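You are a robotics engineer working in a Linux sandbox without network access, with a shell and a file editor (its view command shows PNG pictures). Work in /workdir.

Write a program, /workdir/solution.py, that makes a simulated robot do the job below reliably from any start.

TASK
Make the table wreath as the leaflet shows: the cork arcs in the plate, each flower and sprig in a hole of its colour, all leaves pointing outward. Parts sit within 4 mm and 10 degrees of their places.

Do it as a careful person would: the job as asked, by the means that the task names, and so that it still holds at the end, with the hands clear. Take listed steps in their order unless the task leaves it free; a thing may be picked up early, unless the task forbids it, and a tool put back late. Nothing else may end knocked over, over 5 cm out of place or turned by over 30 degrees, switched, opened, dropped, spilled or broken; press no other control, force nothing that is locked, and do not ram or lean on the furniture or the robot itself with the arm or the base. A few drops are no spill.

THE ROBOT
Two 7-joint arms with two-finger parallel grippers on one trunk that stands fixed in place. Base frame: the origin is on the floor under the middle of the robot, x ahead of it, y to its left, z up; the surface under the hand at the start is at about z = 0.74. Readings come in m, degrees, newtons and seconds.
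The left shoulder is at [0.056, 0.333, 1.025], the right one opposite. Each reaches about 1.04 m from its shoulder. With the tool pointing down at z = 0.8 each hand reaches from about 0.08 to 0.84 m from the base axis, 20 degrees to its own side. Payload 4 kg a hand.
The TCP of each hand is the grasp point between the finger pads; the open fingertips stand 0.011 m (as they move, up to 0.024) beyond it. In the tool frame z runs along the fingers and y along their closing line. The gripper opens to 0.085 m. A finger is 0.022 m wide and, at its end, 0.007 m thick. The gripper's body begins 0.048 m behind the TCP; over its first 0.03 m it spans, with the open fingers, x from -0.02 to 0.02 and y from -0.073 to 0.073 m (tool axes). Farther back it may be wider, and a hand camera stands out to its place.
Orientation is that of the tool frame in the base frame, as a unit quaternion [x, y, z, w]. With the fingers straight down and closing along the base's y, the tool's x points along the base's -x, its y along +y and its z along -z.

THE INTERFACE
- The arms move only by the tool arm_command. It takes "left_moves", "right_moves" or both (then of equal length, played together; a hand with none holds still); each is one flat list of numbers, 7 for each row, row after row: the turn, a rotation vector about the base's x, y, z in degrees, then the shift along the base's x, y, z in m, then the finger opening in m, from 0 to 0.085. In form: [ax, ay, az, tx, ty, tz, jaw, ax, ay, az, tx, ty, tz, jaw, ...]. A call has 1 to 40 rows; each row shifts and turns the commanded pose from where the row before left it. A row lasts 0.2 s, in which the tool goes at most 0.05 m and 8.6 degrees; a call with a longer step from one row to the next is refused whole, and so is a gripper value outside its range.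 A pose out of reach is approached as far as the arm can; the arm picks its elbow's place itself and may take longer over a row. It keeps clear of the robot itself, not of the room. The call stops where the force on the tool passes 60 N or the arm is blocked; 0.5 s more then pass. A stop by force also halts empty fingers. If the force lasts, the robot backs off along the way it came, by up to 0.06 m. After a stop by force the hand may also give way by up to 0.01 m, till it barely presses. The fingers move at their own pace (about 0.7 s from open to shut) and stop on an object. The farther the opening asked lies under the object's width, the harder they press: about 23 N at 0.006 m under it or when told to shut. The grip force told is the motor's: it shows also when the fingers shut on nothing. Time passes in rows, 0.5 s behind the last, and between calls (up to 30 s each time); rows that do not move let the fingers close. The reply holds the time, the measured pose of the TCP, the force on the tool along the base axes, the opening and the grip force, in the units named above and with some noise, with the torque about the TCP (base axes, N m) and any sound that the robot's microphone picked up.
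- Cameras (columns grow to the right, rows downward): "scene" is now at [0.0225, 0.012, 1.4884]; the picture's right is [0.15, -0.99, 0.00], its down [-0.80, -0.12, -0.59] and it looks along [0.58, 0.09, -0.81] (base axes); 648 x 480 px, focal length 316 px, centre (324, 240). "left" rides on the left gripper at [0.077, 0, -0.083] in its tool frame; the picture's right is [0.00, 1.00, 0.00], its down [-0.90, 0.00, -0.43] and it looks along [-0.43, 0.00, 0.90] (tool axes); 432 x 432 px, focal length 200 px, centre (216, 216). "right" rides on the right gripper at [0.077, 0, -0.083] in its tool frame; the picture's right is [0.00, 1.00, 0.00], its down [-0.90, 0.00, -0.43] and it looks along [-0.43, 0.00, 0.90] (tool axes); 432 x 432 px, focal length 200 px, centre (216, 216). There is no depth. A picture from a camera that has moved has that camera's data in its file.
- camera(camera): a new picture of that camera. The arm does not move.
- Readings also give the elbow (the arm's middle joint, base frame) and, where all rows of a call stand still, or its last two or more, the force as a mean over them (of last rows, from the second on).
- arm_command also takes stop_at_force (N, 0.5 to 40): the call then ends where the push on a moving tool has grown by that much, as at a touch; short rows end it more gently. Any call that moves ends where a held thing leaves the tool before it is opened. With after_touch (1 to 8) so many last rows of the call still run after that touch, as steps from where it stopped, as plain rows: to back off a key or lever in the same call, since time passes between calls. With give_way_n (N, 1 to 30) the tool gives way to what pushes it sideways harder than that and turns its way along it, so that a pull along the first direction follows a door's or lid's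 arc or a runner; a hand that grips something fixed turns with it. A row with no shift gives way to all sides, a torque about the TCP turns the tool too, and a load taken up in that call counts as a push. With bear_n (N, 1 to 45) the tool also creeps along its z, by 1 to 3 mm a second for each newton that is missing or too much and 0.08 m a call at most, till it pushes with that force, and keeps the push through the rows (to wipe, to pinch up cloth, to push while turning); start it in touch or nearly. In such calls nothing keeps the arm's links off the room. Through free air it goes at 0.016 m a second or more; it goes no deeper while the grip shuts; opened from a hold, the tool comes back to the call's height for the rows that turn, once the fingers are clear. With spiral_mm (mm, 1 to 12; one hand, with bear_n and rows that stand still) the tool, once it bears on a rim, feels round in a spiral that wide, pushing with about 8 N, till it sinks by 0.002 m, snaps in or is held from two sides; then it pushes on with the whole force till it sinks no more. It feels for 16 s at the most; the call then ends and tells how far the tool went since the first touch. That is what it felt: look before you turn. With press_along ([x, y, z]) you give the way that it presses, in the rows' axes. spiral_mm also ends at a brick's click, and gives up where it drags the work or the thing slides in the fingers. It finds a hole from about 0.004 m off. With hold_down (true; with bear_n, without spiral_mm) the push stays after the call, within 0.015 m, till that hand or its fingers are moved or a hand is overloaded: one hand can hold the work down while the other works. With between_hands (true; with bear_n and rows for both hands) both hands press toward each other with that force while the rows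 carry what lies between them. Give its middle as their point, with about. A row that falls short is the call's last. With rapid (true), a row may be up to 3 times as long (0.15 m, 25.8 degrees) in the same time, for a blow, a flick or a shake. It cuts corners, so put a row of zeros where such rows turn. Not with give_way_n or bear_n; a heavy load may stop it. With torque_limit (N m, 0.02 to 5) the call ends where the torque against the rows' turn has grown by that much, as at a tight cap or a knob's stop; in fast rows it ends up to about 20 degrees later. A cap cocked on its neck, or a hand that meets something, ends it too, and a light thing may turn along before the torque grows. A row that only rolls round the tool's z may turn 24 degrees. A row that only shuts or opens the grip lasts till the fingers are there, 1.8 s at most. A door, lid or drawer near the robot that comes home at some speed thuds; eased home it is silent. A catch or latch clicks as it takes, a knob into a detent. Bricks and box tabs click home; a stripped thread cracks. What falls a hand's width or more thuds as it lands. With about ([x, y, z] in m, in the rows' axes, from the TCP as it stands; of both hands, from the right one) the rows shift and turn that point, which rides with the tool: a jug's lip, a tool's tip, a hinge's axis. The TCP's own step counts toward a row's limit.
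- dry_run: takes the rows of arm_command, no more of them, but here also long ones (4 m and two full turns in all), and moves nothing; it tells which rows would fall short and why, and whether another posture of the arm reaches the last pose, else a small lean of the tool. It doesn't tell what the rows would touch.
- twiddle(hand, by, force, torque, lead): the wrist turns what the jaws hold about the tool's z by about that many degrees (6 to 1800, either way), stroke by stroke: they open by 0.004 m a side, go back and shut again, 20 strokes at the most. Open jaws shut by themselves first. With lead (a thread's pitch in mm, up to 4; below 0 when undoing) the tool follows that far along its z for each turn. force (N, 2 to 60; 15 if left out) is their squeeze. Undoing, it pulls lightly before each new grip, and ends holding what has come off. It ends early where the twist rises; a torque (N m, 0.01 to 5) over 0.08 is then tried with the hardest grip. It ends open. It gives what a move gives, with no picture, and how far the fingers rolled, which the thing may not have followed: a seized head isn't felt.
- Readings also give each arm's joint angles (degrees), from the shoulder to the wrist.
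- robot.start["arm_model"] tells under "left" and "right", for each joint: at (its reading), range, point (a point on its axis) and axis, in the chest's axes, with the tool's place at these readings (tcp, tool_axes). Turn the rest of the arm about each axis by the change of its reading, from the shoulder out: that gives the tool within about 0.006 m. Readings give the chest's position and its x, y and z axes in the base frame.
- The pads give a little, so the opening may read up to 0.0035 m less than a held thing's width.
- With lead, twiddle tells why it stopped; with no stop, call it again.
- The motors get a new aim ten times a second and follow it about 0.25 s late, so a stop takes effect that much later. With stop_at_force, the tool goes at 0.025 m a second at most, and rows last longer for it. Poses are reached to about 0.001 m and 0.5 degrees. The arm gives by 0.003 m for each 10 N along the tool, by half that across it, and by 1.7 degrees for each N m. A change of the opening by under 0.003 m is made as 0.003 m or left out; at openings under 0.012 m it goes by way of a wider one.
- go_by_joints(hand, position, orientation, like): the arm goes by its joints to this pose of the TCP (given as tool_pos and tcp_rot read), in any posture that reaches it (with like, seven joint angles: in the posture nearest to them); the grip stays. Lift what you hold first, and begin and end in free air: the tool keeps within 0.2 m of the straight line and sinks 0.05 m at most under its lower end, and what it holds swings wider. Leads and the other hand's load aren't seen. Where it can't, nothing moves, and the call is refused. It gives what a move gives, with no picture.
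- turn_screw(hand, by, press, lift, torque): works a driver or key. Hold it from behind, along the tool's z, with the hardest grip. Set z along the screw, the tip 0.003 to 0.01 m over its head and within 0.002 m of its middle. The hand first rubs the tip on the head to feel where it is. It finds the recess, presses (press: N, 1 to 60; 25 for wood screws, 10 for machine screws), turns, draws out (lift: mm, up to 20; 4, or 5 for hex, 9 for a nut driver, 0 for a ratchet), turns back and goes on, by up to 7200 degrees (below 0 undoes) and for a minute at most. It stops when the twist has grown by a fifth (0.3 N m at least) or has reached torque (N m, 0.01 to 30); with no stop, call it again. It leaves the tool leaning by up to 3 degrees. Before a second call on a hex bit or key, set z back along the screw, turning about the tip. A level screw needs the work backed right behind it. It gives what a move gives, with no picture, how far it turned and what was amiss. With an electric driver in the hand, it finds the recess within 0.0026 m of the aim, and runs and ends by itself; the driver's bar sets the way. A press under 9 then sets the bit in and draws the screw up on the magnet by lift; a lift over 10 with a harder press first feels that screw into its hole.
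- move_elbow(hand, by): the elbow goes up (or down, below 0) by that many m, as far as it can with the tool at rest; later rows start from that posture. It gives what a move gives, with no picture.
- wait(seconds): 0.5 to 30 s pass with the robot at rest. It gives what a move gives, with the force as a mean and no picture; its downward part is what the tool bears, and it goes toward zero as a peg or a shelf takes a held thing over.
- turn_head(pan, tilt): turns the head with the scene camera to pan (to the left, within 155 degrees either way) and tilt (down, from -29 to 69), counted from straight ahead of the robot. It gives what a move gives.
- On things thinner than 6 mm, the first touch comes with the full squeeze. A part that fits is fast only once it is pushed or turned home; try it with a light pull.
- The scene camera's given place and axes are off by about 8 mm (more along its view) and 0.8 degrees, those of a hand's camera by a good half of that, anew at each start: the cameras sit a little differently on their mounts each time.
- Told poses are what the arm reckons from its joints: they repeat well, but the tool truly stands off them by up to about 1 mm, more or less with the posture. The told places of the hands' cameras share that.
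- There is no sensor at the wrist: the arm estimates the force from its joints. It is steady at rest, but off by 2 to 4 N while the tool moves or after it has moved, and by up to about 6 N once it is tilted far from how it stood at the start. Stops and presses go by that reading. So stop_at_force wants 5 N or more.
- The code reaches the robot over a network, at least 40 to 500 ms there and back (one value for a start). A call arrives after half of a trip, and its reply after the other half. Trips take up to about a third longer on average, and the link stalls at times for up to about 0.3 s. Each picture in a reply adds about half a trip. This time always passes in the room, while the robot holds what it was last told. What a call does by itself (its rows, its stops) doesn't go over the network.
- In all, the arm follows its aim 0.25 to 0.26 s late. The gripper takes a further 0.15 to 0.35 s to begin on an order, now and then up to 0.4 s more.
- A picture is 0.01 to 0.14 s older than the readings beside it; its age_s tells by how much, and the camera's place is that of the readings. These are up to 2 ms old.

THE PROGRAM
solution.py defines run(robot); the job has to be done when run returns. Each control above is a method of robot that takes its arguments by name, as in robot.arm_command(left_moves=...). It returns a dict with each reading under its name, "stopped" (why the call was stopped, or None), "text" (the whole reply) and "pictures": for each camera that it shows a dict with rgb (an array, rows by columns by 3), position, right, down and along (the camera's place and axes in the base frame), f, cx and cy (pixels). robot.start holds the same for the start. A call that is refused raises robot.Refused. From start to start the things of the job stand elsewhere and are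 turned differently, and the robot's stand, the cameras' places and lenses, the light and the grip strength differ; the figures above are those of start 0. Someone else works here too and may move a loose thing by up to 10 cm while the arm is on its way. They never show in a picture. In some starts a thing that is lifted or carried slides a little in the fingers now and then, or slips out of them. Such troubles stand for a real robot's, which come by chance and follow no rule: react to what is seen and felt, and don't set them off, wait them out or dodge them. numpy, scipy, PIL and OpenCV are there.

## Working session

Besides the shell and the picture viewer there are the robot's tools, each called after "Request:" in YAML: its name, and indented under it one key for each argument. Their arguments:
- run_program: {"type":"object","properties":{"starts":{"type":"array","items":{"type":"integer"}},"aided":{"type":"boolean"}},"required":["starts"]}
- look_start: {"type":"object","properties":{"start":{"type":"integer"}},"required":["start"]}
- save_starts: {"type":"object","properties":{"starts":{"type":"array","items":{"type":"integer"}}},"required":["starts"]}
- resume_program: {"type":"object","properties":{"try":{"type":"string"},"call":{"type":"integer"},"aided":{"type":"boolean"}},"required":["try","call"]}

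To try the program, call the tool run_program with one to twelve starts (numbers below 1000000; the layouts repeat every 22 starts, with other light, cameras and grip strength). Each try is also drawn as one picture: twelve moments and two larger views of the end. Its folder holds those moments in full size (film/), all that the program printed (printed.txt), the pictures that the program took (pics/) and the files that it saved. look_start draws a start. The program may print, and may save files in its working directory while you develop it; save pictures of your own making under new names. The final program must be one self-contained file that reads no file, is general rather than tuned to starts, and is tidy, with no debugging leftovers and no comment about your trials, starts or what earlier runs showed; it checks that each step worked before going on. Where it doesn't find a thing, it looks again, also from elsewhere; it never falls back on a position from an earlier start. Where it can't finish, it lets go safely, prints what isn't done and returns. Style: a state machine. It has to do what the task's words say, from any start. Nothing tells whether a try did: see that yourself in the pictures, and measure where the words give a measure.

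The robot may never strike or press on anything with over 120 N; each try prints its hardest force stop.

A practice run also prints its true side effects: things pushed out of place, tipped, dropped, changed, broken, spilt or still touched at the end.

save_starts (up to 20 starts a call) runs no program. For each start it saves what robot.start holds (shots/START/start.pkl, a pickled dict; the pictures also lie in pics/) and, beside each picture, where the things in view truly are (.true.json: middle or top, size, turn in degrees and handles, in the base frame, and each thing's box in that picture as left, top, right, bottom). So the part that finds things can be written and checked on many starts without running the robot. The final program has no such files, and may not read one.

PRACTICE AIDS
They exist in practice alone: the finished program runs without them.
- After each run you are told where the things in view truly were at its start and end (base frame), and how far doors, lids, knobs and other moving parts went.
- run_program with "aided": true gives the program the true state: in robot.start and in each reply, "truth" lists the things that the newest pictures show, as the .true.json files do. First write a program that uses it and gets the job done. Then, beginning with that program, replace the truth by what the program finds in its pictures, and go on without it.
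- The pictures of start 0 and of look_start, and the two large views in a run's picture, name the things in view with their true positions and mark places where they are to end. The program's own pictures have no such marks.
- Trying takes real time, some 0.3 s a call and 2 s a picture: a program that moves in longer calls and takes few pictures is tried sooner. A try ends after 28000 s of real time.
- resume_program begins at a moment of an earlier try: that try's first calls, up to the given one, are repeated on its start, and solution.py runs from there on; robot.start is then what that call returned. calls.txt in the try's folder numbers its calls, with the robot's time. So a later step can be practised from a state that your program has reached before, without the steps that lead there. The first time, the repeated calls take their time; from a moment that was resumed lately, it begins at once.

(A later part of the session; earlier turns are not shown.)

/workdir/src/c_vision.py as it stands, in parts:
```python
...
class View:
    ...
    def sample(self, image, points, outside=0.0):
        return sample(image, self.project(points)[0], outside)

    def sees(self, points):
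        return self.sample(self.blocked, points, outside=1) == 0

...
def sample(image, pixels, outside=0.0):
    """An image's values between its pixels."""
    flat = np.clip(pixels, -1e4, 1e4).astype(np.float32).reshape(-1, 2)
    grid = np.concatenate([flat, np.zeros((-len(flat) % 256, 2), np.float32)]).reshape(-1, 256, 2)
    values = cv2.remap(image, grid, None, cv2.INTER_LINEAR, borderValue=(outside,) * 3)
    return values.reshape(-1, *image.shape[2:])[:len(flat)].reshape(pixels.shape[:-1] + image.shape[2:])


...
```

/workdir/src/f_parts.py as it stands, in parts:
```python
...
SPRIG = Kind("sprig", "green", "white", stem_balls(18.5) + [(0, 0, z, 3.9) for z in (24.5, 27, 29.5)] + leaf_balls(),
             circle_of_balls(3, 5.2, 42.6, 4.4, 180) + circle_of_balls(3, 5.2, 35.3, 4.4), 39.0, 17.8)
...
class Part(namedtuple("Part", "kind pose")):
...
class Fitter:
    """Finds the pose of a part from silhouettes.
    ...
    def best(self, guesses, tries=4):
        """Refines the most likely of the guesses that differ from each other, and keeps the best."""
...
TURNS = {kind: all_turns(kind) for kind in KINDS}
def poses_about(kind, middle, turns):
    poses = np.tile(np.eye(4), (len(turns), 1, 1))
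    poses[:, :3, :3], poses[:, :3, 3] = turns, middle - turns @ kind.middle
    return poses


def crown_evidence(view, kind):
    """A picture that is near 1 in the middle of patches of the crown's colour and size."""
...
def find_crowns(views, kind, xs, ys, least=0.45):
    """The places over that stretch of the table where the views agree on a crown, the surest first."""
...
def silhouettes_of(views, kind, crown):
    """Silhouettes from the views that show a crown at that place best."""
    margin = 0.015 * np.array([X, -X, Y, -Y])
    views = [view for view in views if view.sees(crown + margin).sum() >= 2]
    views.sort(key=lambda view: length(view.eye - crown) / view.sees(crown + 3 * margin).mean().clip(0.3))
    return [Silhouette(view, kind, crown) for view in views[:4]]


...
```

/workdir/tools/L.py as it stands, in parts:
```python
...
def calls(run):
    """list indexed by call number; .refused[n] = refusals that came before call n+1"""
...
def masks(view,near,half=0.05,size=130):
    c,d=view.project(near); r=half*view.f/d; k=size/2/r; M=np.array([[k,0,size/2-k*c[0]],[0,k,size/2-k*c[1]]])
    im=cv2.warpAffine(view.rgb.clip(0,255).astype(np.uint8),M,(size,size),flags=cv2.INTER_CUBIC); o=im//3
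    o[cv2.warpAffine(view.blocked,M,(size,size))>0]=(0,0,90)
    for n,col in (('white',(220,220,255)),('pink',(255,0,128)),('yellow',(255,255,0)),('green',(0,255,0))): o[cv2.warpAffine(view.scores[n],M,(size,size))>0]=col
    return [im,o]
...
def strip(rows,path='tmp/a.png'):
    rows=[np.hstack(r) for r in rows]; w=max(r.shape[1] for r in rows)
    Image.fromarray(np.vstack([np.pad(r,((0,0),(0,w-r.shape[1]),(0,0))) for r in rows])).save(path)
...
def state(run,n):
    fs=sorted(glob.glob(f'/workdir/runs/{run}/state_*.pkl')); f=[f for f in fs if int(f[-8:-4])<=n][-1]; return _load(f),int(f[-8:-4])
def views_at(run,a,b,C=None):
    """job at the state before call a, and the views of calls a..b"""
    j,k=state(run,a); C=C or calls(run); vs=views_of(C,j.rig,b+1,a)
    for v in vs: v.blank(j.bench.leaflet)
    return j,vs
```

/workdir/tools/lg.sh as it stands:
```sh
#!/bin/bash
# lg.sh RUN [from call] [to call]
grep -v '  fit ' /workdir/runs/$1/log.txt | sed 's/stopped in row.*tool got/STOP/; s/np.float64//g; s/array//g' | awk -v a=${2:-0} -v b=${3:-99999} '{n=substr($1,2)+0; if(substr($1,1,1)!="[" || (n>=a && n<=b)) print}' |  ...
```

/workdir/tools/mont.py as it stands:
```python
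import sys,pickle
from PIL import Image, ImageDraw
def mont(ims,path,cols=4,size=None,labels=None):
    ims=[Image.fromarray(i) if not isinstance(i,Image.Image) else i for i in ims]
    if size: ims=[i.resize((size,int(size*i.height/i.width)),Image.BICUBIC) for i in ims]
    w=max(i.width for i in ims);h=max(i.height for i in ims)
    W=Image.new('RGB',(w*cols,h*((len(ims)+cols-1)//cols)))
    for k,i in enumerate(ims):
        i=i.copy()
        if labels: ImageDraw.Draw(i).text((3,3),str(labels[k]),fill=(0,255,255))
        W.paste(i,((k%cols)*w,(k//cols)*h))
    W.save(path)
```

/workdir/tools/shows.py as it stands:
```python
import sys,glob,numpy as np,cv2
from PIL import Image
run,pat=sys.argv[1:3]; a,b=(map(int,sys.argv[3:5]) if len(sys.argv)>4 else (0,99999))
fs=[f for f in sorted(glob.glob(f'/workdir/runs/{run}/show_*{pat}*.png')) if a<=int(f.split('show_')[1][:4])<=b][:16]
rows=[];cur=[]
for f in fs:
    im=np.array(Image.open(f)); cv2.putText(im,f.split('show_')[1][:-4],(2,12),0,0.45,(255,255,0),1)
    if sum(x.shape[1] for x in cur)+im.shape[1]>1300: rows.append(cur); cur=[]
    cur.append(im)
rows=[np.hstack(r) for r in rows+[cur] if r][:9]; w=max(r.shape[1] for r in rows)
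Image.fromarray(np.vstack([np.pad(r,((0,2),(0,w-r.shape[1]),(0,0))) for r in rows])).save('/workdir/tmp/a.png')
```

```bash
cd /workdir; cat > tmp/t.py <<'E'
import sys; sys.path.insert(0,'tools')
from L import *
import pickle
def heldlist(run):
    out=[]
    with open(f'runs/{run}/held.pkl','rb') as f:
        while True:
            try: out.append(pickle.load(f))
            except EOFError: break
    return out
print(open('tools/heldtest.py').read()); print(open('exp/state.py').read())
E
python3 tmp/t.py; python3 tools/shows.py 017_start7 held 520 570
```

```text
import sys; sys.path.insert(0,'/workdir/tools')
import L,os
from L import *
K={k.name:k for k in KINDS}
def entries(run):
    if os.path.exists(f'/workdir/tmp/held_{run}.pkl'): return pickle.load(open(f'/workdir/tmp/held_{run}.pkl','rb'))
    out=[]
    with open(f'/workdir/runs/{run}/held.pkl','rb') as f:
        while True:
            try: out.append(pickle.load(f))
            except EOFError: return out
def sights_of(C,e,blank=True):
    S=[]
    for n,cam,P,bl,gain,t in e['sights']:
        v=View(cam,loadpic(C[n][2]['pictures'][cam]),gain); v.pose=P; v.blocked=bl.copy() if bl.ndim==2 else np.unpackbits(bl).reshape(432,432); S.append((v,t))
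        for k,p in e['parts']:
            if blank and (k=='sprig' or k==e['kind']): v.blank(Part(K[k],p).balls)
    return S
if __name__=='__main__':
    run=sys.argv[1]; C=calls(run); pick=eval(sys.argv[2]) if len(sys.argv)>2 else None; rows=[]
    def show(tag,sils,P):
        k=sils[0].kind; near=apply(P,[0.018*k.leafy,0,0.026]); rows.append([x for s in sils for x in (draw(s.view,[Part(k,P)],near,0.045,200,s.view.pose@inverse(s.camera)),sil(s,P,size=200))])
    if pick: L._show=show
    for e in entries(run):
        if pick and e['n'] not in pick: continue
        print(e['n'],e['kind'][:4],e['family'],end='')
        try: T=fit_held_part(sights_of(C,e),K[e['kind']],e['prior'],Grasp(e['family'],None,e['width'],0,0,0))
        except Setback as x: print('     REJECT')
    if pick: strip(rows)

import pickle as _pk
def _dump(job,path):
    G=globals(); robot=job.rig.robot
    class P(_pk.Pickler):
        def persistent_id(s,o):
            if o is robot: return ('robot',0)
            if isinstance(o,Kind): return ('kind',o.name)
            if isinstance(o,View) or o is job.bench.relief and o is not None: return ('none',0)
            if isinstance(o,type) and G.get(o.__name__) is o and o.__module__==Job.__module__: return ('cls',o.__name__)
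            if isinstance(o,dict) and o is job.rig.readings and o.get('pictures'): return ('dict',_pk.dumps({k:v for k,v in o.items() if k!='pictures'}).hex())
    with open(path,'wb') as f: P(f).dump(job)
def _load(path,robot=None):
    G=globals()
    class U(_pk.Unpickler):
        def persistent_load(s,p):
            return robot if p[0]=='robot' else {k.name:k for k in KINDS}[p[1]] if p[0]=='kind' else None if p[0]=='none' else G[p[1]] if p[0]=='cls' else _pk.loads(bytes.fromhex(p[1]))
    job=U(open(path,'rb')).load()
    if job.bench.plate is not None: job.bench.draw_relief()
    job.planner.tables={}
    return job
def draw(view,parts,near,half=0.06,size=240,carrier=np.eye(4)):
    c,d=view.project(apply(carrier,near)); r=half*view.f/d; k=size/2/r
    im=cv2.warpAffine(view.rgb.clip(0,255).astype(np.uint8),np.array([[k,0,size/2-k*c[0]],[0,k,size/2-k*c[1]]]),(size,size),flags=cv2.INTER_CUBIC)
    for p in parts:
        b=moved_balls(carrier,p.balls); px,dd=view.project(b[:,:3])
        for grp,col in ((p.kind.green,(0,255,255)),(~p.kind.green,(255,0,255))):
            m=np.zeros((size,size),np.uint8)
            for u,z,rr in zip(px[grp],dd[grp],b[grp,3]): cv2.circle(m,tuple(np.round(((u-c)*k+size/2)*16).astype(int).tolist()),int(rr*view.f/z*k*16),1,-1,shift=4)
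            cv2.drawContours(im,cv2.findContours(m,cv2.RETR_EXTERNAL,cv2.CHAIN_APPROX_NONE)[0],-1,col,1)
    return im
def sil(s,P,half=0.045,size=260,near=None):
    """silhouette support with model overlay"""
    c,l=s.project((apply(P,[0.018*s.kind.leafy,0,0.026]) if near is None else near)[None]); c=c[0]; k=size/2/(half*s.f/l[0,2]); M=np.array([[k,0,size/2-k*c[0]],[0,k,size/2-k*c[1]]])
    g,w=(cv2.warpAffine(x,M,(size,size)) for x in s.support)
    im=np.full((size,size,3),60,np.uint8); im[g<-0.5]=(0,0,0); im[w>0.5]=(110,110,160); im[g>0.5]=(0,130,0)
    px,l=s.project(apply(P,s.kind.balls[:,:3]))
    for grp,col in ((s.kind.green,(0,255,255)),(~s.kind.green,(255,0,255))):
        m=np.zeros((size,size),np.uint8)
        for u,z,rr in zip(px[grp],l[grp,2],s.kind.balls[grp,3]): cv2.circle(m,tuple(np.round(((u-c)*k+size/2)*16).astype(int).tolist()),int(rr*s.f/z*k*16),1,-1,shift=4)
        cv2.drawContours(im,cv2.findContours(m,cv2.RETR_EXTERNAL,cv2.CHAIN_APPROX_NONE)[0],-1,col,1)
    for o in s.outlines[0]: cv2.circle(im,tuple(np.round((o-c)*k+size/2).astype(int).tolist()),1,(255,255,0),-1)
    return im
def _show(tag,sils,P):
    from PIL import Image
    k=sils[0].kind; near=apply(P,[0.018*k.leafy,0,0.026]); row=[]
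    for s in sils: row+=[draw(s.view,[Part(k,P)],near,0.045,160,s.view.pose@inverse(s.camera)),sil(s,P,size=160)]
    if _N[0]: Image.fromarray(np.hstack(row)).save('show_%04d_%s.png'%(_N[0].n,tag))
_N=[None]
def _truth(near,bench=None):
    T=getattr(_N[0],'truth',None) or []
    t=min([t for t in T if 'cork' not in t['name'] and 'plate' not in t['name']],key=lambda t:length(t['centre']-near),default=None)
    if t is None or length(t['centre']-near)>0.02: return ''
    yaw=t['yaw']; out='TRUE %s %s'%(t['centre'],{k:v for k,v in t.items() if 'tilt' in k or 'lean' in k})
    pl=[p for p in T if 'plate' in p['name']]
    if bench and pl and 'sprig' in t['name']:
        a=bearing(np.array(t['centre'])-pl[0]['centre']); out+=' twist %.1f'%wrap(yaw-(11.25+45*round((a-11.25-pl[0]['yaw'])/45)+pl[0]['yaw']))
    return out
def _held(s,sights):
    if _N[0]:
        with open('held.pkl','ab') as f: _pk.dump(dict(n=_N[0].n,kind=s.held.kind.name,family=s.held.grasp.family,width=s.held.grasp.width,prior=s.held.pose,hand=s.held.hand.name,sights=[(v.n,v.camera,v.pose,np.packbits(v.raw_blocked),s.rig.gains[v.camera],t) for v,t in sights],parts=[(p.kind.name,p.pose) for p in [*s.bench.loose_parts,*s.bench.planted.values()]],leaflet=s.bench.leaflet),f)
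```

View /workdir/tmp/a.png

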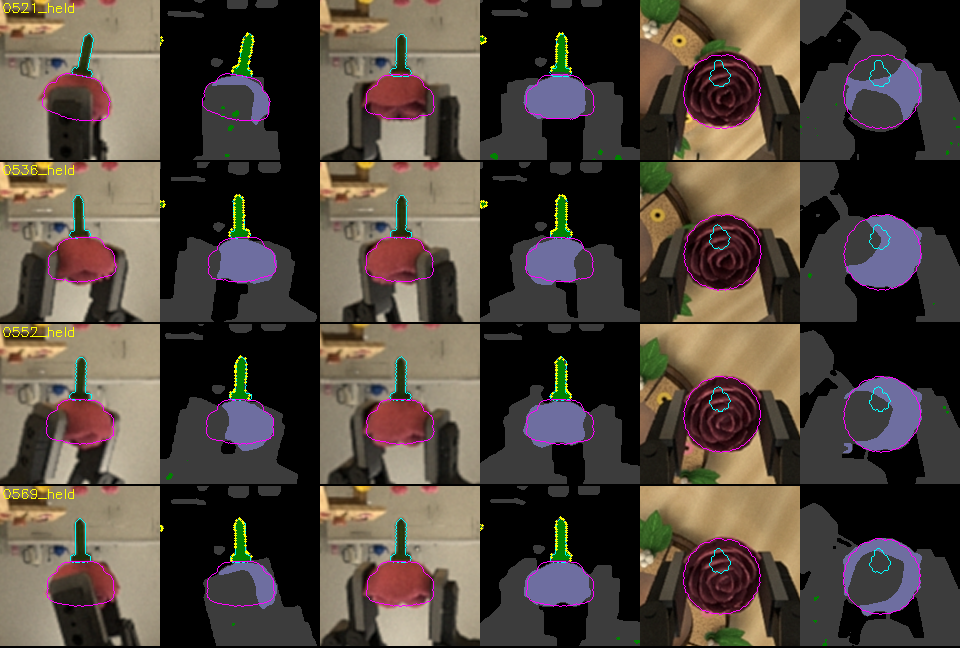

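```bash
cd /workdir; cat > tmp/t.py <<'E'
import sys; sys.path.insert(0,'tools')
from L import *
C=calls('017_start27')
for i in (0,20,36,41,75,76):
    o=C[i][2]
    print(i,C[i][0],[(t['centre'],t['yaw']) for t in o.get('truth') or [] if 'arc' in t['name']])
for i in range(74,80): print(i,C[i][0],C[i][2].get('left_tool_pos'),C[i][2].get('left_tcp_rot'),C[i][2].get('stopped'))
print(C[38][2]['left_tcp_rot'],C[38][2]['text'][:900])
E
python3 tmp/t.py; grep -n "^ *38\b\|^38" runs/017_start27/calls.txt | cut -c1-300
```

```text
0 start [([0.228, 0.133, 0.752], 91.0), ([0.525, 0.309, 0.752], -1.0), ([0.321, -0.074, 0.752], -169.0), ([0.546, -0.061, 0.752], 177.0)]
20 camera [([0.228, 0.133, 0.752], 91.0), ([0.525, 0.309, 0.752], -1.0), ([0.321, -0.074, 0.752], -169.0), ([0.546, -0.061, 0.752], 177.0)]
36 camera [([0.228, 0.133, 0.752], 91.0), ([0.525, 0.309, 0.752], -1.0), ([0.321, -0.074, 0.752], -169.0), ([0.546, -0.061, 0.752], 177.0)]
41 camera [([0.228, 0.133, 0.752], 91.0), ([0.58, 0.369, 0.752], -4.0), ([0.321, -0.074, 0.752], -169.0), ([0.546, -0.061, 0.752], 177.0)]
75 camera [([0.228, 0.133, 0.752], 91.0), ([0.58, 0.369, 0.752], -4.0), ([0.321, -0.074, 0.752], -169.0), ([0.546, -0.061, 0.752], 177.0)]
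76 arm_command [([0.228, 0.133, 0.752], 91.0), ([0.58, 0.369, 0.752], -4.0), ([0.321, -0.074, 0.752], -169.0), ([0.546, -0.061, 0.752], 177.0)]
74 go_by_joints [0.5793, 0.3771, 0.8517] [1.0, -0.032, 0.0, -0.001] None
75 camera None None None
76 arm_command [0.5817, 0.3781, 0.8095] [1.0, -0.031, 0.0, -0.001] None
77 arm_command [0.581, 0.3786, 0.775] [1.0, -0.031, 0.001, -0.001] None
78 arm_command [0.5809, 0.3786, 0.7749] [1.0, -0.031, 0.001, -0.001] None
79 arm_command [0.5809, 0.3786, 0.7749] [1.0, -0.027, 0.001, -0.001] None
[1.0, -0.008, 0.0, -0.003] t: 108.6
left_tool_pos: [0.5252, 0.3193, 0.7833]
left_tcp_rot: [1.0, -0.008, 0.0, -0.003]
left_wrist_force: [0.6, 0.3, 1.0]
left_wrist_torque: [0.02, 0.21, 0.01]
left_opening: 0.0573
left_grasp_force: 0.4
left_joint angles: [-17.2, 45.1, -29.2, 101.1, 31.5, 42.3, -27.8]
left_elbow: [0.3408, 0.4241, 1.3241]
right_tool_pos: [0.34, -0.4999, 1.0]
right_tcp_rot: [0.866, -0.5, -0.001, -0.002]
right_wrist_force: [0.6, -0.6, 0.8]
right_wrist_torque: [0.0, 0.11, 0.01]
right_opening: 0.085
right_grasp_force: 0.0
right_joint angles: [-48.5, 6.8, -18.8, 108.7, 2.2, 64.9, -31.0]
right_elbow: [0.087, -0.3699, 1.4428]
left joints allow a turn about the tool's z of: [230.0, -230.0]
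chest position: [0.0001, -0.0, 1.0248]
chest axes: [[1.0, 0.0, 0.0], [0.0, 1.0, 0.0], [0.0, 0.0, 1.0]]
head pan, tilt: [15.0, 60.4]
stopped in row 8 (left hand): the force on the tool changed by as much as was asked; the comm
38:38 108.6 s arm_command
380:380 818.5 s camera
381:381 819.9 s arm_command
382:382 820.8 s arm_command
383:383 821.7 s arm_command
384:384 822.7 s arm_command
385:385 826.0 s arm_command
386:386 826.3 s camera
387:387 828.2 s arm_command
388:388 829.5 s arm_command
389:389 831.7 s arm_command
```

```bash
cd /workdir; W=150 tools/lg.sh 017_start17 225 3000 | grep -v 'shift\|File\|^  \| fit \|\] [a-z_]*$\|examine\|rings\| over \| held \|gripped' | sed 's/ t[0-9]* r[0-9]*\]/]/; s/  */ /g' | head -70; grep ' fit sprig' runs/017_start17/log.txt | awk '$6>0.75 || $7>0.75' | grep '\[ *0\.[78]' | cut -c1-150 | tail -12
```

```text
[245] wreath [ 0.6227 -0.0822] 0.24872391042100372 [(([-0.03, 0.1 , -0.04, -0.09, 0.07, 0.02, 0.02]), ([3.6, 3.3, 7.8])), (([ 0.01, 0
[250] pick right leaf 50 4.9 access [0.] [ -7. 57. -32. 58. 27. 65. 102.]
[253] part sprig [ 0.7476 -0.258 0.7492] 79 [291.41 0.6 0.14] [-0.2 0. 0. ] [-0.6 -0.2 -0.5]
[258] handover crown 15 1.1 0.7 [ 19. 37. -37. 92. 33. 38. 72.] [-19. 53. -29. 71. -26. 80. -18.]
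[295] pick right leaf 50 5.1 access [0.] [-12. 44. -28. 83. 21. 65. -73.]
[298] part sprig [ 0.5207 -0.2947 0.7488] 79 [130.06 0.51 0.25] [-0.2 0.1 -0.2] [-0.6 -0.5 0.8]
[303] handover crown 15 1.4 1.0 [ 19. 37. -37. 92. 33. 38. 72.] [-19. 53. -29. 71. -26. 80. -19.]
[340] pick right leaf 50 5.6 access [0.4] [-19. 59. -35. 53. 23. 77. 47.]
[343] part sprig [ 0.6741 -0.3232 0.7507] 79 [366.37 0.64 0.13] [ 0.2 -1.1 -1.6] [-3.2 1.3 -1.3]
[349] handover crown 0 1.5 1.0 [ 2. 50. -31. 79. -26. 55. -17.] [-18. 44. -26. 80. -28. 71. -24.]
[365] REFUSED go_by_joints it found no way there; nothing moved
[389] pick right crown 30 6.3 access [3.3] [ -1. 57. -13. 63. 21. 99. -58.]
[392] part sprig [ 0.4814 -0.3702 0.7657] 54 [1562.31 0.78 0.05] [ 0.3 0.1 -1.6] [4. 0.4 0.7]
[423] pick right leaf 25 6.0 access [0.5] [ -5. 60. -21. 52. 43. 56. -77.]
[427] part sprig [ 0.8672 -0.3885 0.75 ] 77 [377.33 0.68 0.11] [-0.2 -0.8 -0.2] [-1.1 1.7 0.1]
[433] fetch_part: the thing has left the fingers
[466] lead rose [0.882 0.336 0.76 ] 0.51
[466] survey [ 0.6226 -0.0825] 0.3783727926898374 0 2 [4, 4, 4]
[471] pick right leaf 50 5.4 access [0.] [-29. 55. -28. 60. 26. 76. 108.]
[474] part sprig [ 0.594 -0.4979 0.749 ] 79 [351.02 0.64 0.15] [0.3 0. 0. ] [ 0. -0.1 -0.4]
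[479] handover crown -15 2.1 1.6 [ -5. 56. -45. 78. -11. 53. 3.] [-33. 36. -39. 106. -37. 44. -14.]
[517] pick right leaf 50 6.1 access [0.] [-35. 43. -25. 85. 23. 62. -57.]
[520] part sprig [ 0.4913 -0.5142 0.7488] 80 [131.21 0.5 0.23] [ 0. -0.1 -0.1] [-0.1 -0.1 0.1]
[525] handover crown -30 3.1 1.9 [ -1. 46. -58. 119. 124. 29. 22.] [-27. 66. -41. 67. -24. 84. -10.]
[532] handover crown -30 2.7 1.7 [ 10. 39. -46. 94. 41. 39. 128.] [-38. 63. -34. 95. -48. 65. 48.]
[547] REFUSED go_by_joints it found no way there; nothing moved
[566] pick right leaf 50 6.4 access [0.] [-44. 36. -22. 98. 13. 56. -80.]
[569] part sprig [ 0.4126 -0.5018 0.7498] 79 [147.6 0.5 0.22] [-0.2 0.2 -0.7] [-3.8 0.1 2.4]
[574] handover crown -30 3.0 1.8 [ -1. 46. -58. 119. 125. 29. 22.] [-27. 67. -41. 67. -24. 83. -10.]
[591] REFUSED go_by_joints it found no way there; nothing moved
[619] pick right leaf 25 8.7 access [0.8] [ 5. 70. -21. 31. 51. 75. 107.]
[622] part sprig [ 0.8683 -0.3871 0.7478] 91 [170.34 0.53 0.24] [-0.3 -0.1 0. ] [-0.1 0.5 -0. ]
[628] fetch_part: the thing has left the fingers
[661] lead sprig [ 0.822 -0.369 0.76 ] 0.92
[661] lead rose [0.878 0.343 0.76 ] 0.62
[661] lead rose [0.586 0.423 0.76 ] 0.49
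[661] survey [ 0.622 -0.0826] 0.4755682507736822 0 2 [0, 4, 4]
[666] fetch_part: the sprig is not where it was
[666] fetch_part: no loose sprig is known
[697] lead sprig [ 0.822 -0.365 0.76 ] 0.94
[697] lead rose [0.878 0.343 0.76 ] 0.53
[697] survey [ 0.6222 -0.0825] 0.48673964020462185 0 2 [0, 4, 4]
[705] fetch_part: the sprig is not where it was
[705] fetch_part: no loose sprig is known
[736] lead sprig [ 0.822 -0.369 0.76 ] 0.94
[736] lead rose [0.882 0.335 0.76 ] 0.63
[736] survey [ 0.622 -0.0825] 0.46631743592699326 0 2 [0, 4, 4]
[744] fetch_part: the sprig is not where it was
[744] fetch_part: no loose sprig is known
[775] lead sprig [ 0.822 -0.369 0.76 ] 0.93
[775] lead rose [0.878 0.343 0.76 ] 0.61
[775] lead rose [0.598 0.419 0.76 ] 0.55
[775] survey [ 0.6223 -0.0827] 0.4741979399482822 0 2 [0, 4, 4]
[783] fetch_part: the sprig is not where it was
[783] fetch_part: no loose sprig is known
[814] lead sprig [ 0.826 -0.369 0.76 ] 0.96
[814] lead rose [0.878 0.343 0.76 ] 0.5
[814] survey [ 0.6222 -0.0825] 0.41886284424543635 0 2 [0, 4, 4]
[822] fetch_part: the sprig is not where it was
[822] fetch_part: no loose sprig is known
[853] lead sprig [ 0.822 -0.365 0.76 ] 0.94
[853] lead rose [0.882 0.335 0.76 ] 0.59
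[853] survey [ 0.622 -0.0825] 0.443571756757567 0 2 [0, 4, 4]
[861] fetch_part: the sprig is not where it was
[861] fetch_part: no loose sprig is known
[892] lead sprig [ 0.826 -0.373 0.76 ] 0.94
[892] lead rose [0.878 0.343 0.76 ] 0.57
[892] survey [ 0.6222 -0.0826] 0.4794211815273479 0 2 [0, 4, 4]
[900] fetch_part: the sprig is not where it was
[900] fetch_part: no loose sprig is known
[1516 t4713 r3425]   fit sprig [ 0.742 -0.163  0.76 ] [517.8    0.32   0.07] 174 own 0.0 sunk 0 afloat 0
[1516 t4713 r3425]   fit sprig [ 0.748 -0.036  0.75 ] [221.47   0.21   0.06] 68 own 0.0 sunk 4 afloat 0
[1555 t4858 r3514]   fit sprig [ 0.714 -0.139  0.785] [1221.44    0.66    0.05] 73 own 0.0 sunk 4 afloat 0
[1555 t4858 r3514]   fit sprig [ 0.722 -0.064  0.791] [1196.85    0.65    0.04] 6 own 0.0 sunk 0 afloat 0
[1555 t4858 r3514]   fit sprig [ 0.745 -0.138  0.753] [1012.87    0.65    0.05] 117 own 0.0 sunk 0 afloat 0
[1555 t4858 r3514]   fit sprig [0.707 0.035 0.757] [1002.45    0.64    0.11] 167 own 0.0 sunk 0 afloat 0
[1555 t4858 r3514]   fit sprig [ 0.735 -0.047  0.776] [528.09   0.59   0.07] 109 own 0.0 sunk 0 afloat 0
[1555 t4858 r3514]   fit sprig [ 0.752 -0.084  0.757] [499.87   0.62   0.17] 53 own 0.0 sunk 5 afloat 0
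[1555 t4858 r3514]   fit sprig [ 0.761 -0.042  0.749] [550.59   0.58   0.16] 109 own 0.0 sunk 5 afloat 0
[1555 t4858 r3514]   fit sprig [ 0.739 -0.083  0.767] [446.25   0.62   0.2 ] 31 own 0.0 sunk 6 afloat 0
[1555 t4858 r3514]   fit sprig [ 0.761 -0.057  0.752] [409.34   0.55   0.15] 124 own 0.0 sunk 9 afloat 0
[1555 t4858 r3514]   fit sprig [0.716 0.031 0.753] [375.58   0.28   0.07] 169 own 0.0 sunk 1 afloat 0
```

```bash
cd /workdir; ls runs/017_start17 | grep -v 'state_\|show_'; ls runs/017_start17/film
```

```text
calls.pkl
calls.txt
film
film.png
held.pkl
log.txt
pics
printed.txt
solution.py
00_0s.png
01_135s.png
02_347s.png
03_921s.png
04_1344s.png
05_1899s.png
06_2345s.png
07_2617s.png
08_3041s.png
09_3762s.png
10_4350s.png
11_4920s.png
```

```bash
cd /workdir; grep '^\[\(666\|705\|661\) ' runs/017_start17/log.txt | grep 'fit sprig \[ *0.[89]' | cut -c1-150; W=170 tools/lg.sh 017_start17 423 434 | cut -c1-170;  W=170 tools/lg.sh 017_start17 619 629; cat > tmp/t.py <<'E'
import sys; sys.path.insert(0,'tools')
from L import *
C=calls('017_start17')
for i in list(range(426,434))+list(range(621,629)):
    n,kw,o=C[i]; print(i,n,o.get('right_tool_pos'),o.get('right_opening'),o.get('right_grasp_force'),(o.get('stopped') or '')[:70],o.get('heard'))
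cams=[i for i in range(420,712) if C[i][0]=='camera' and (420<i<428 or 616<i<623 or 661<i<667 or 697<i<706)]
rows=[];row=[]
for i in cams:
    print(i,[(t['centre'],t['yaw'],t['tilt']) for t in C[i][2].get('truth') or [] if 'sprig' in t['name'] and t['centre'][0]>0.8])
    j,vs=views_at('017_start17',i,i,C); row+=masks(vs[0],np.array([0.85,-0.385,0.755]),0.07,200)
    if len(row)==6: rows.append(row); row=[]
strip(rows+([row] if row else []))
E
python3 tmp/t.py
```

```text
[423 t1002 r798]   pick right leaf 25 6.0 access [0.5] [ -5.  60. -21.  52.  43.  56. -77.]
[427 t1014 r803]   part sprig [ 0.8672 -0.3885  0.75  ] 77 [377.33   0.68   0.11] [-0.2 -0.8 -0.2] [-1.1  1.7  0.1]
[432 t1022 r808]   gripped leaf 0.0036 37.8 [-0.4  0.2  0.3]
[433 t1024 r809]   STOPPED arm_command stopped in row 6 (right hand): the held thing left the tool; the commanded pose is now the
[433 t1024 r809] fetch_part: the thing has left the fingers
[434 t1026 r810] survey
[619 t1532 r1216]   pick right leaf 25 8.7 access [0.8] [  5.  70. -21.  31.  51.  75. 107.]
[622 t1538 r1220]   part sprig [ 0.8683 -0.3871  0.7478] 91 [170.34   0.53   0.24] [-0.3 -0.1  0. ] [-0.1  0.5 -0. ]
[627 t1547 r1224]   gripped leaf 0.0036 37.0 [-0.2  0.7 -0.2]
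[628 t1549 r1226]   STOPPED arm_command stopped in row 6 (right hand): the held thing left the tool; the commanded pose is now the
[628 t1549 r1226] fetch_part: the thing has left the fingers
[629 t1551 r1227] survey
426 go_by_joints [0.8194, -0.3704, 0.8579] 0.0208 0.2  None
427 camera None None None  None
428 arm_command [0.8218, -0.3699, 0.8141] 0.0208 0.1  None
429 arm_command [0.8321, -0.3793, 0.7818] 0.0208 0.0  None
430 arm_command [0.832, -0.3794, 0.7822] 0.0208 0.0  None
431 arm_command [0.8332, -0.3795, 0.7821] 0.0208 0.0  None
432 arm_command [0.8331, -0.3795, 0.7819] 0.0036 37.8  None
433 arm_command [0.8333, -0.3797, 0.8644] 0.0 32.8 stopped in row 6 (right hand): the held thing left the tool; the comma None
621 go_by_joints [0.8281, -0.3539, 0.8575] 0.0199 0.1  None
622 camera None None None  None
623 arm_command [0.828, -0.3547, 0.8113] 0.0199 0.0  None
624 arm_command [0.8361, -0.3703, 0.7806] 0.0199 0.1  None
625 arm_command [0.8361, -0.3697, 0.7814] 0.0199 0.0  None
626 arm_command [0.8369, -0.3706, 0.7814] 0.0199 0.2  None
627 arm_command [0.837, -0.3707, 0.7817] 0.0036 37.0  None
628 arm_command [0.8371, -0.3714, 0.865] 0.0 33.3 stopped in row 6 (right hand): the held thing left the tool; the comma None
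423 []
427 []
619 []
622 []
663 []
666 []
699 []
702 []
705 []
```

View /workdir/tmp/a.png

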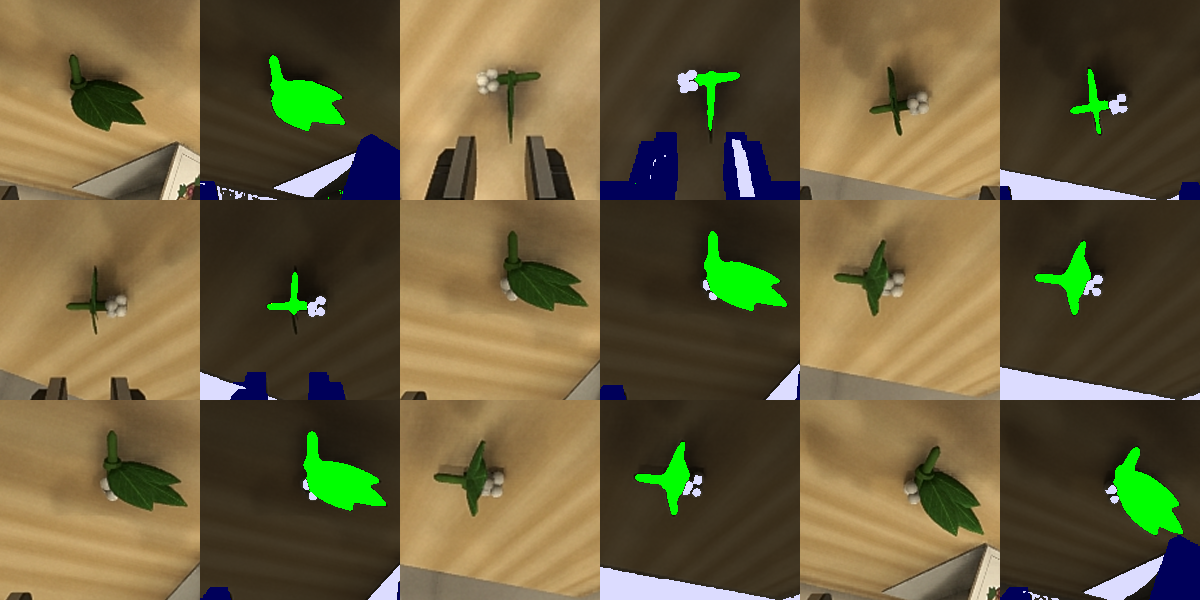

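```bash
cd /workdir; cat > tmp/t.py <<'E'
import sys; sys.path.insert(0,'tools')
from L import *
C=calls('017_start17')
for a,b in ((662,666),(698,705),(737,744)):
    j,vs=views_at('017_start17',a,b,C)
    m=np.array([0.822,-0.369]); xs,ys=(np.arange(m[k]-0.062,m[k]+0.062,0.004) for k in (0,1))
    images=[crown_evidence(v,SPRIG) for v in vs]
    cr=find_crowns(vs,SPRIG,xs,ys,0.26)
    for c in cr[:3]:
        f=Fitter(silhouettes_of(vs,SPRIG,c),j.bench).best(poses_about(SPRIG,c,TURNS[SPRIG]))
        print(a,c,[round(float(v.sample(i,c[None])[0]),2) for v,i in zip(vs,images)],[bool(v.sees(c[None])[0]) for v in vs],np.round(f[1:],2),Part(SPRIG,f.pose).middle,round(Part(SPRIG,f.pose).tilt))
    print([v.eye for v in vs])
E
python3 tmp/t.py
```

```text
662 [ 0.8424 -0.3806  0.7496] [0.34, 0.44] [True, True] [760.16   0.73   0.08] [ 0.8418 -0.3792  0.748 ] 90
662 [ 0.8347 -0.365   0.7609] [0.25, 0.45] [True, True] [14.38  0.42  0.38] [ 0.8368 -0.3632  0.7554] 69
662 [ 0.8246 -0.3501  0.7722] [0.25, 0.39] [True, True] [232.04   0.46   0.29] [ 0.8225 -0.3506  0.7747] 27
[array([ 0.7366, -0.4062,  0.9058]), array([ 0.7705, -0.2372,  0.8729])]
698 [ 0.8426 -0.3803  0.7503] [0.33, 0.41, 0.34] [True, True, True] [921.82   0.77   0.06] [ 0.8415 -0.3796  0.7486] 89
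698 [ 0.8751 -0.3261  0.7864] [0.0, 0.0, 0.95] [True, True, True] [-207.13    0.09    0.19] [ 0.9002 -0.2972  0.7702] 89
698 [ 0.8484 -0.3507  0.8022] [0.0, 0.0, 0.95] [True, True, True] [-202.32    0.39    0.47] [ 0.8316 -0.3604  0.8051] 85
[array([ 0.7365, -0.402 ,  0.9053]), array([ 0.7704, -0.2338,  0.8737]), array([ 0.7293, -0.4594,  0.8729])]
737 [ 0.842  -0.3796  0.75  ] [0.3, 0.44, 0.29] [True, True, True] [903.7    0.77   0.07] [ 0.842  -0.3795  0.7488] 89
737 [ 0.8322 -0.3609  0.7647] [0.25, 0.44, 0.25] [True, True, True] [250.19   0.53   0.3 ] [ 0.8374 -0.3582  0.7567] 88
737 [ 0.8746 -0.329   0.7873] [0.0, 0.0, 0.91] [True, True, True] [-226.97    0.08    0.2 ] [ 0.8988 -0.2976  0.7701] 81
[array([ 0.7366, -0.4063,  0.9051]), array([ 0.7699, -0.2375,  0.8728]), array([ 0.7287, -0.4636,  0.8737])]
```

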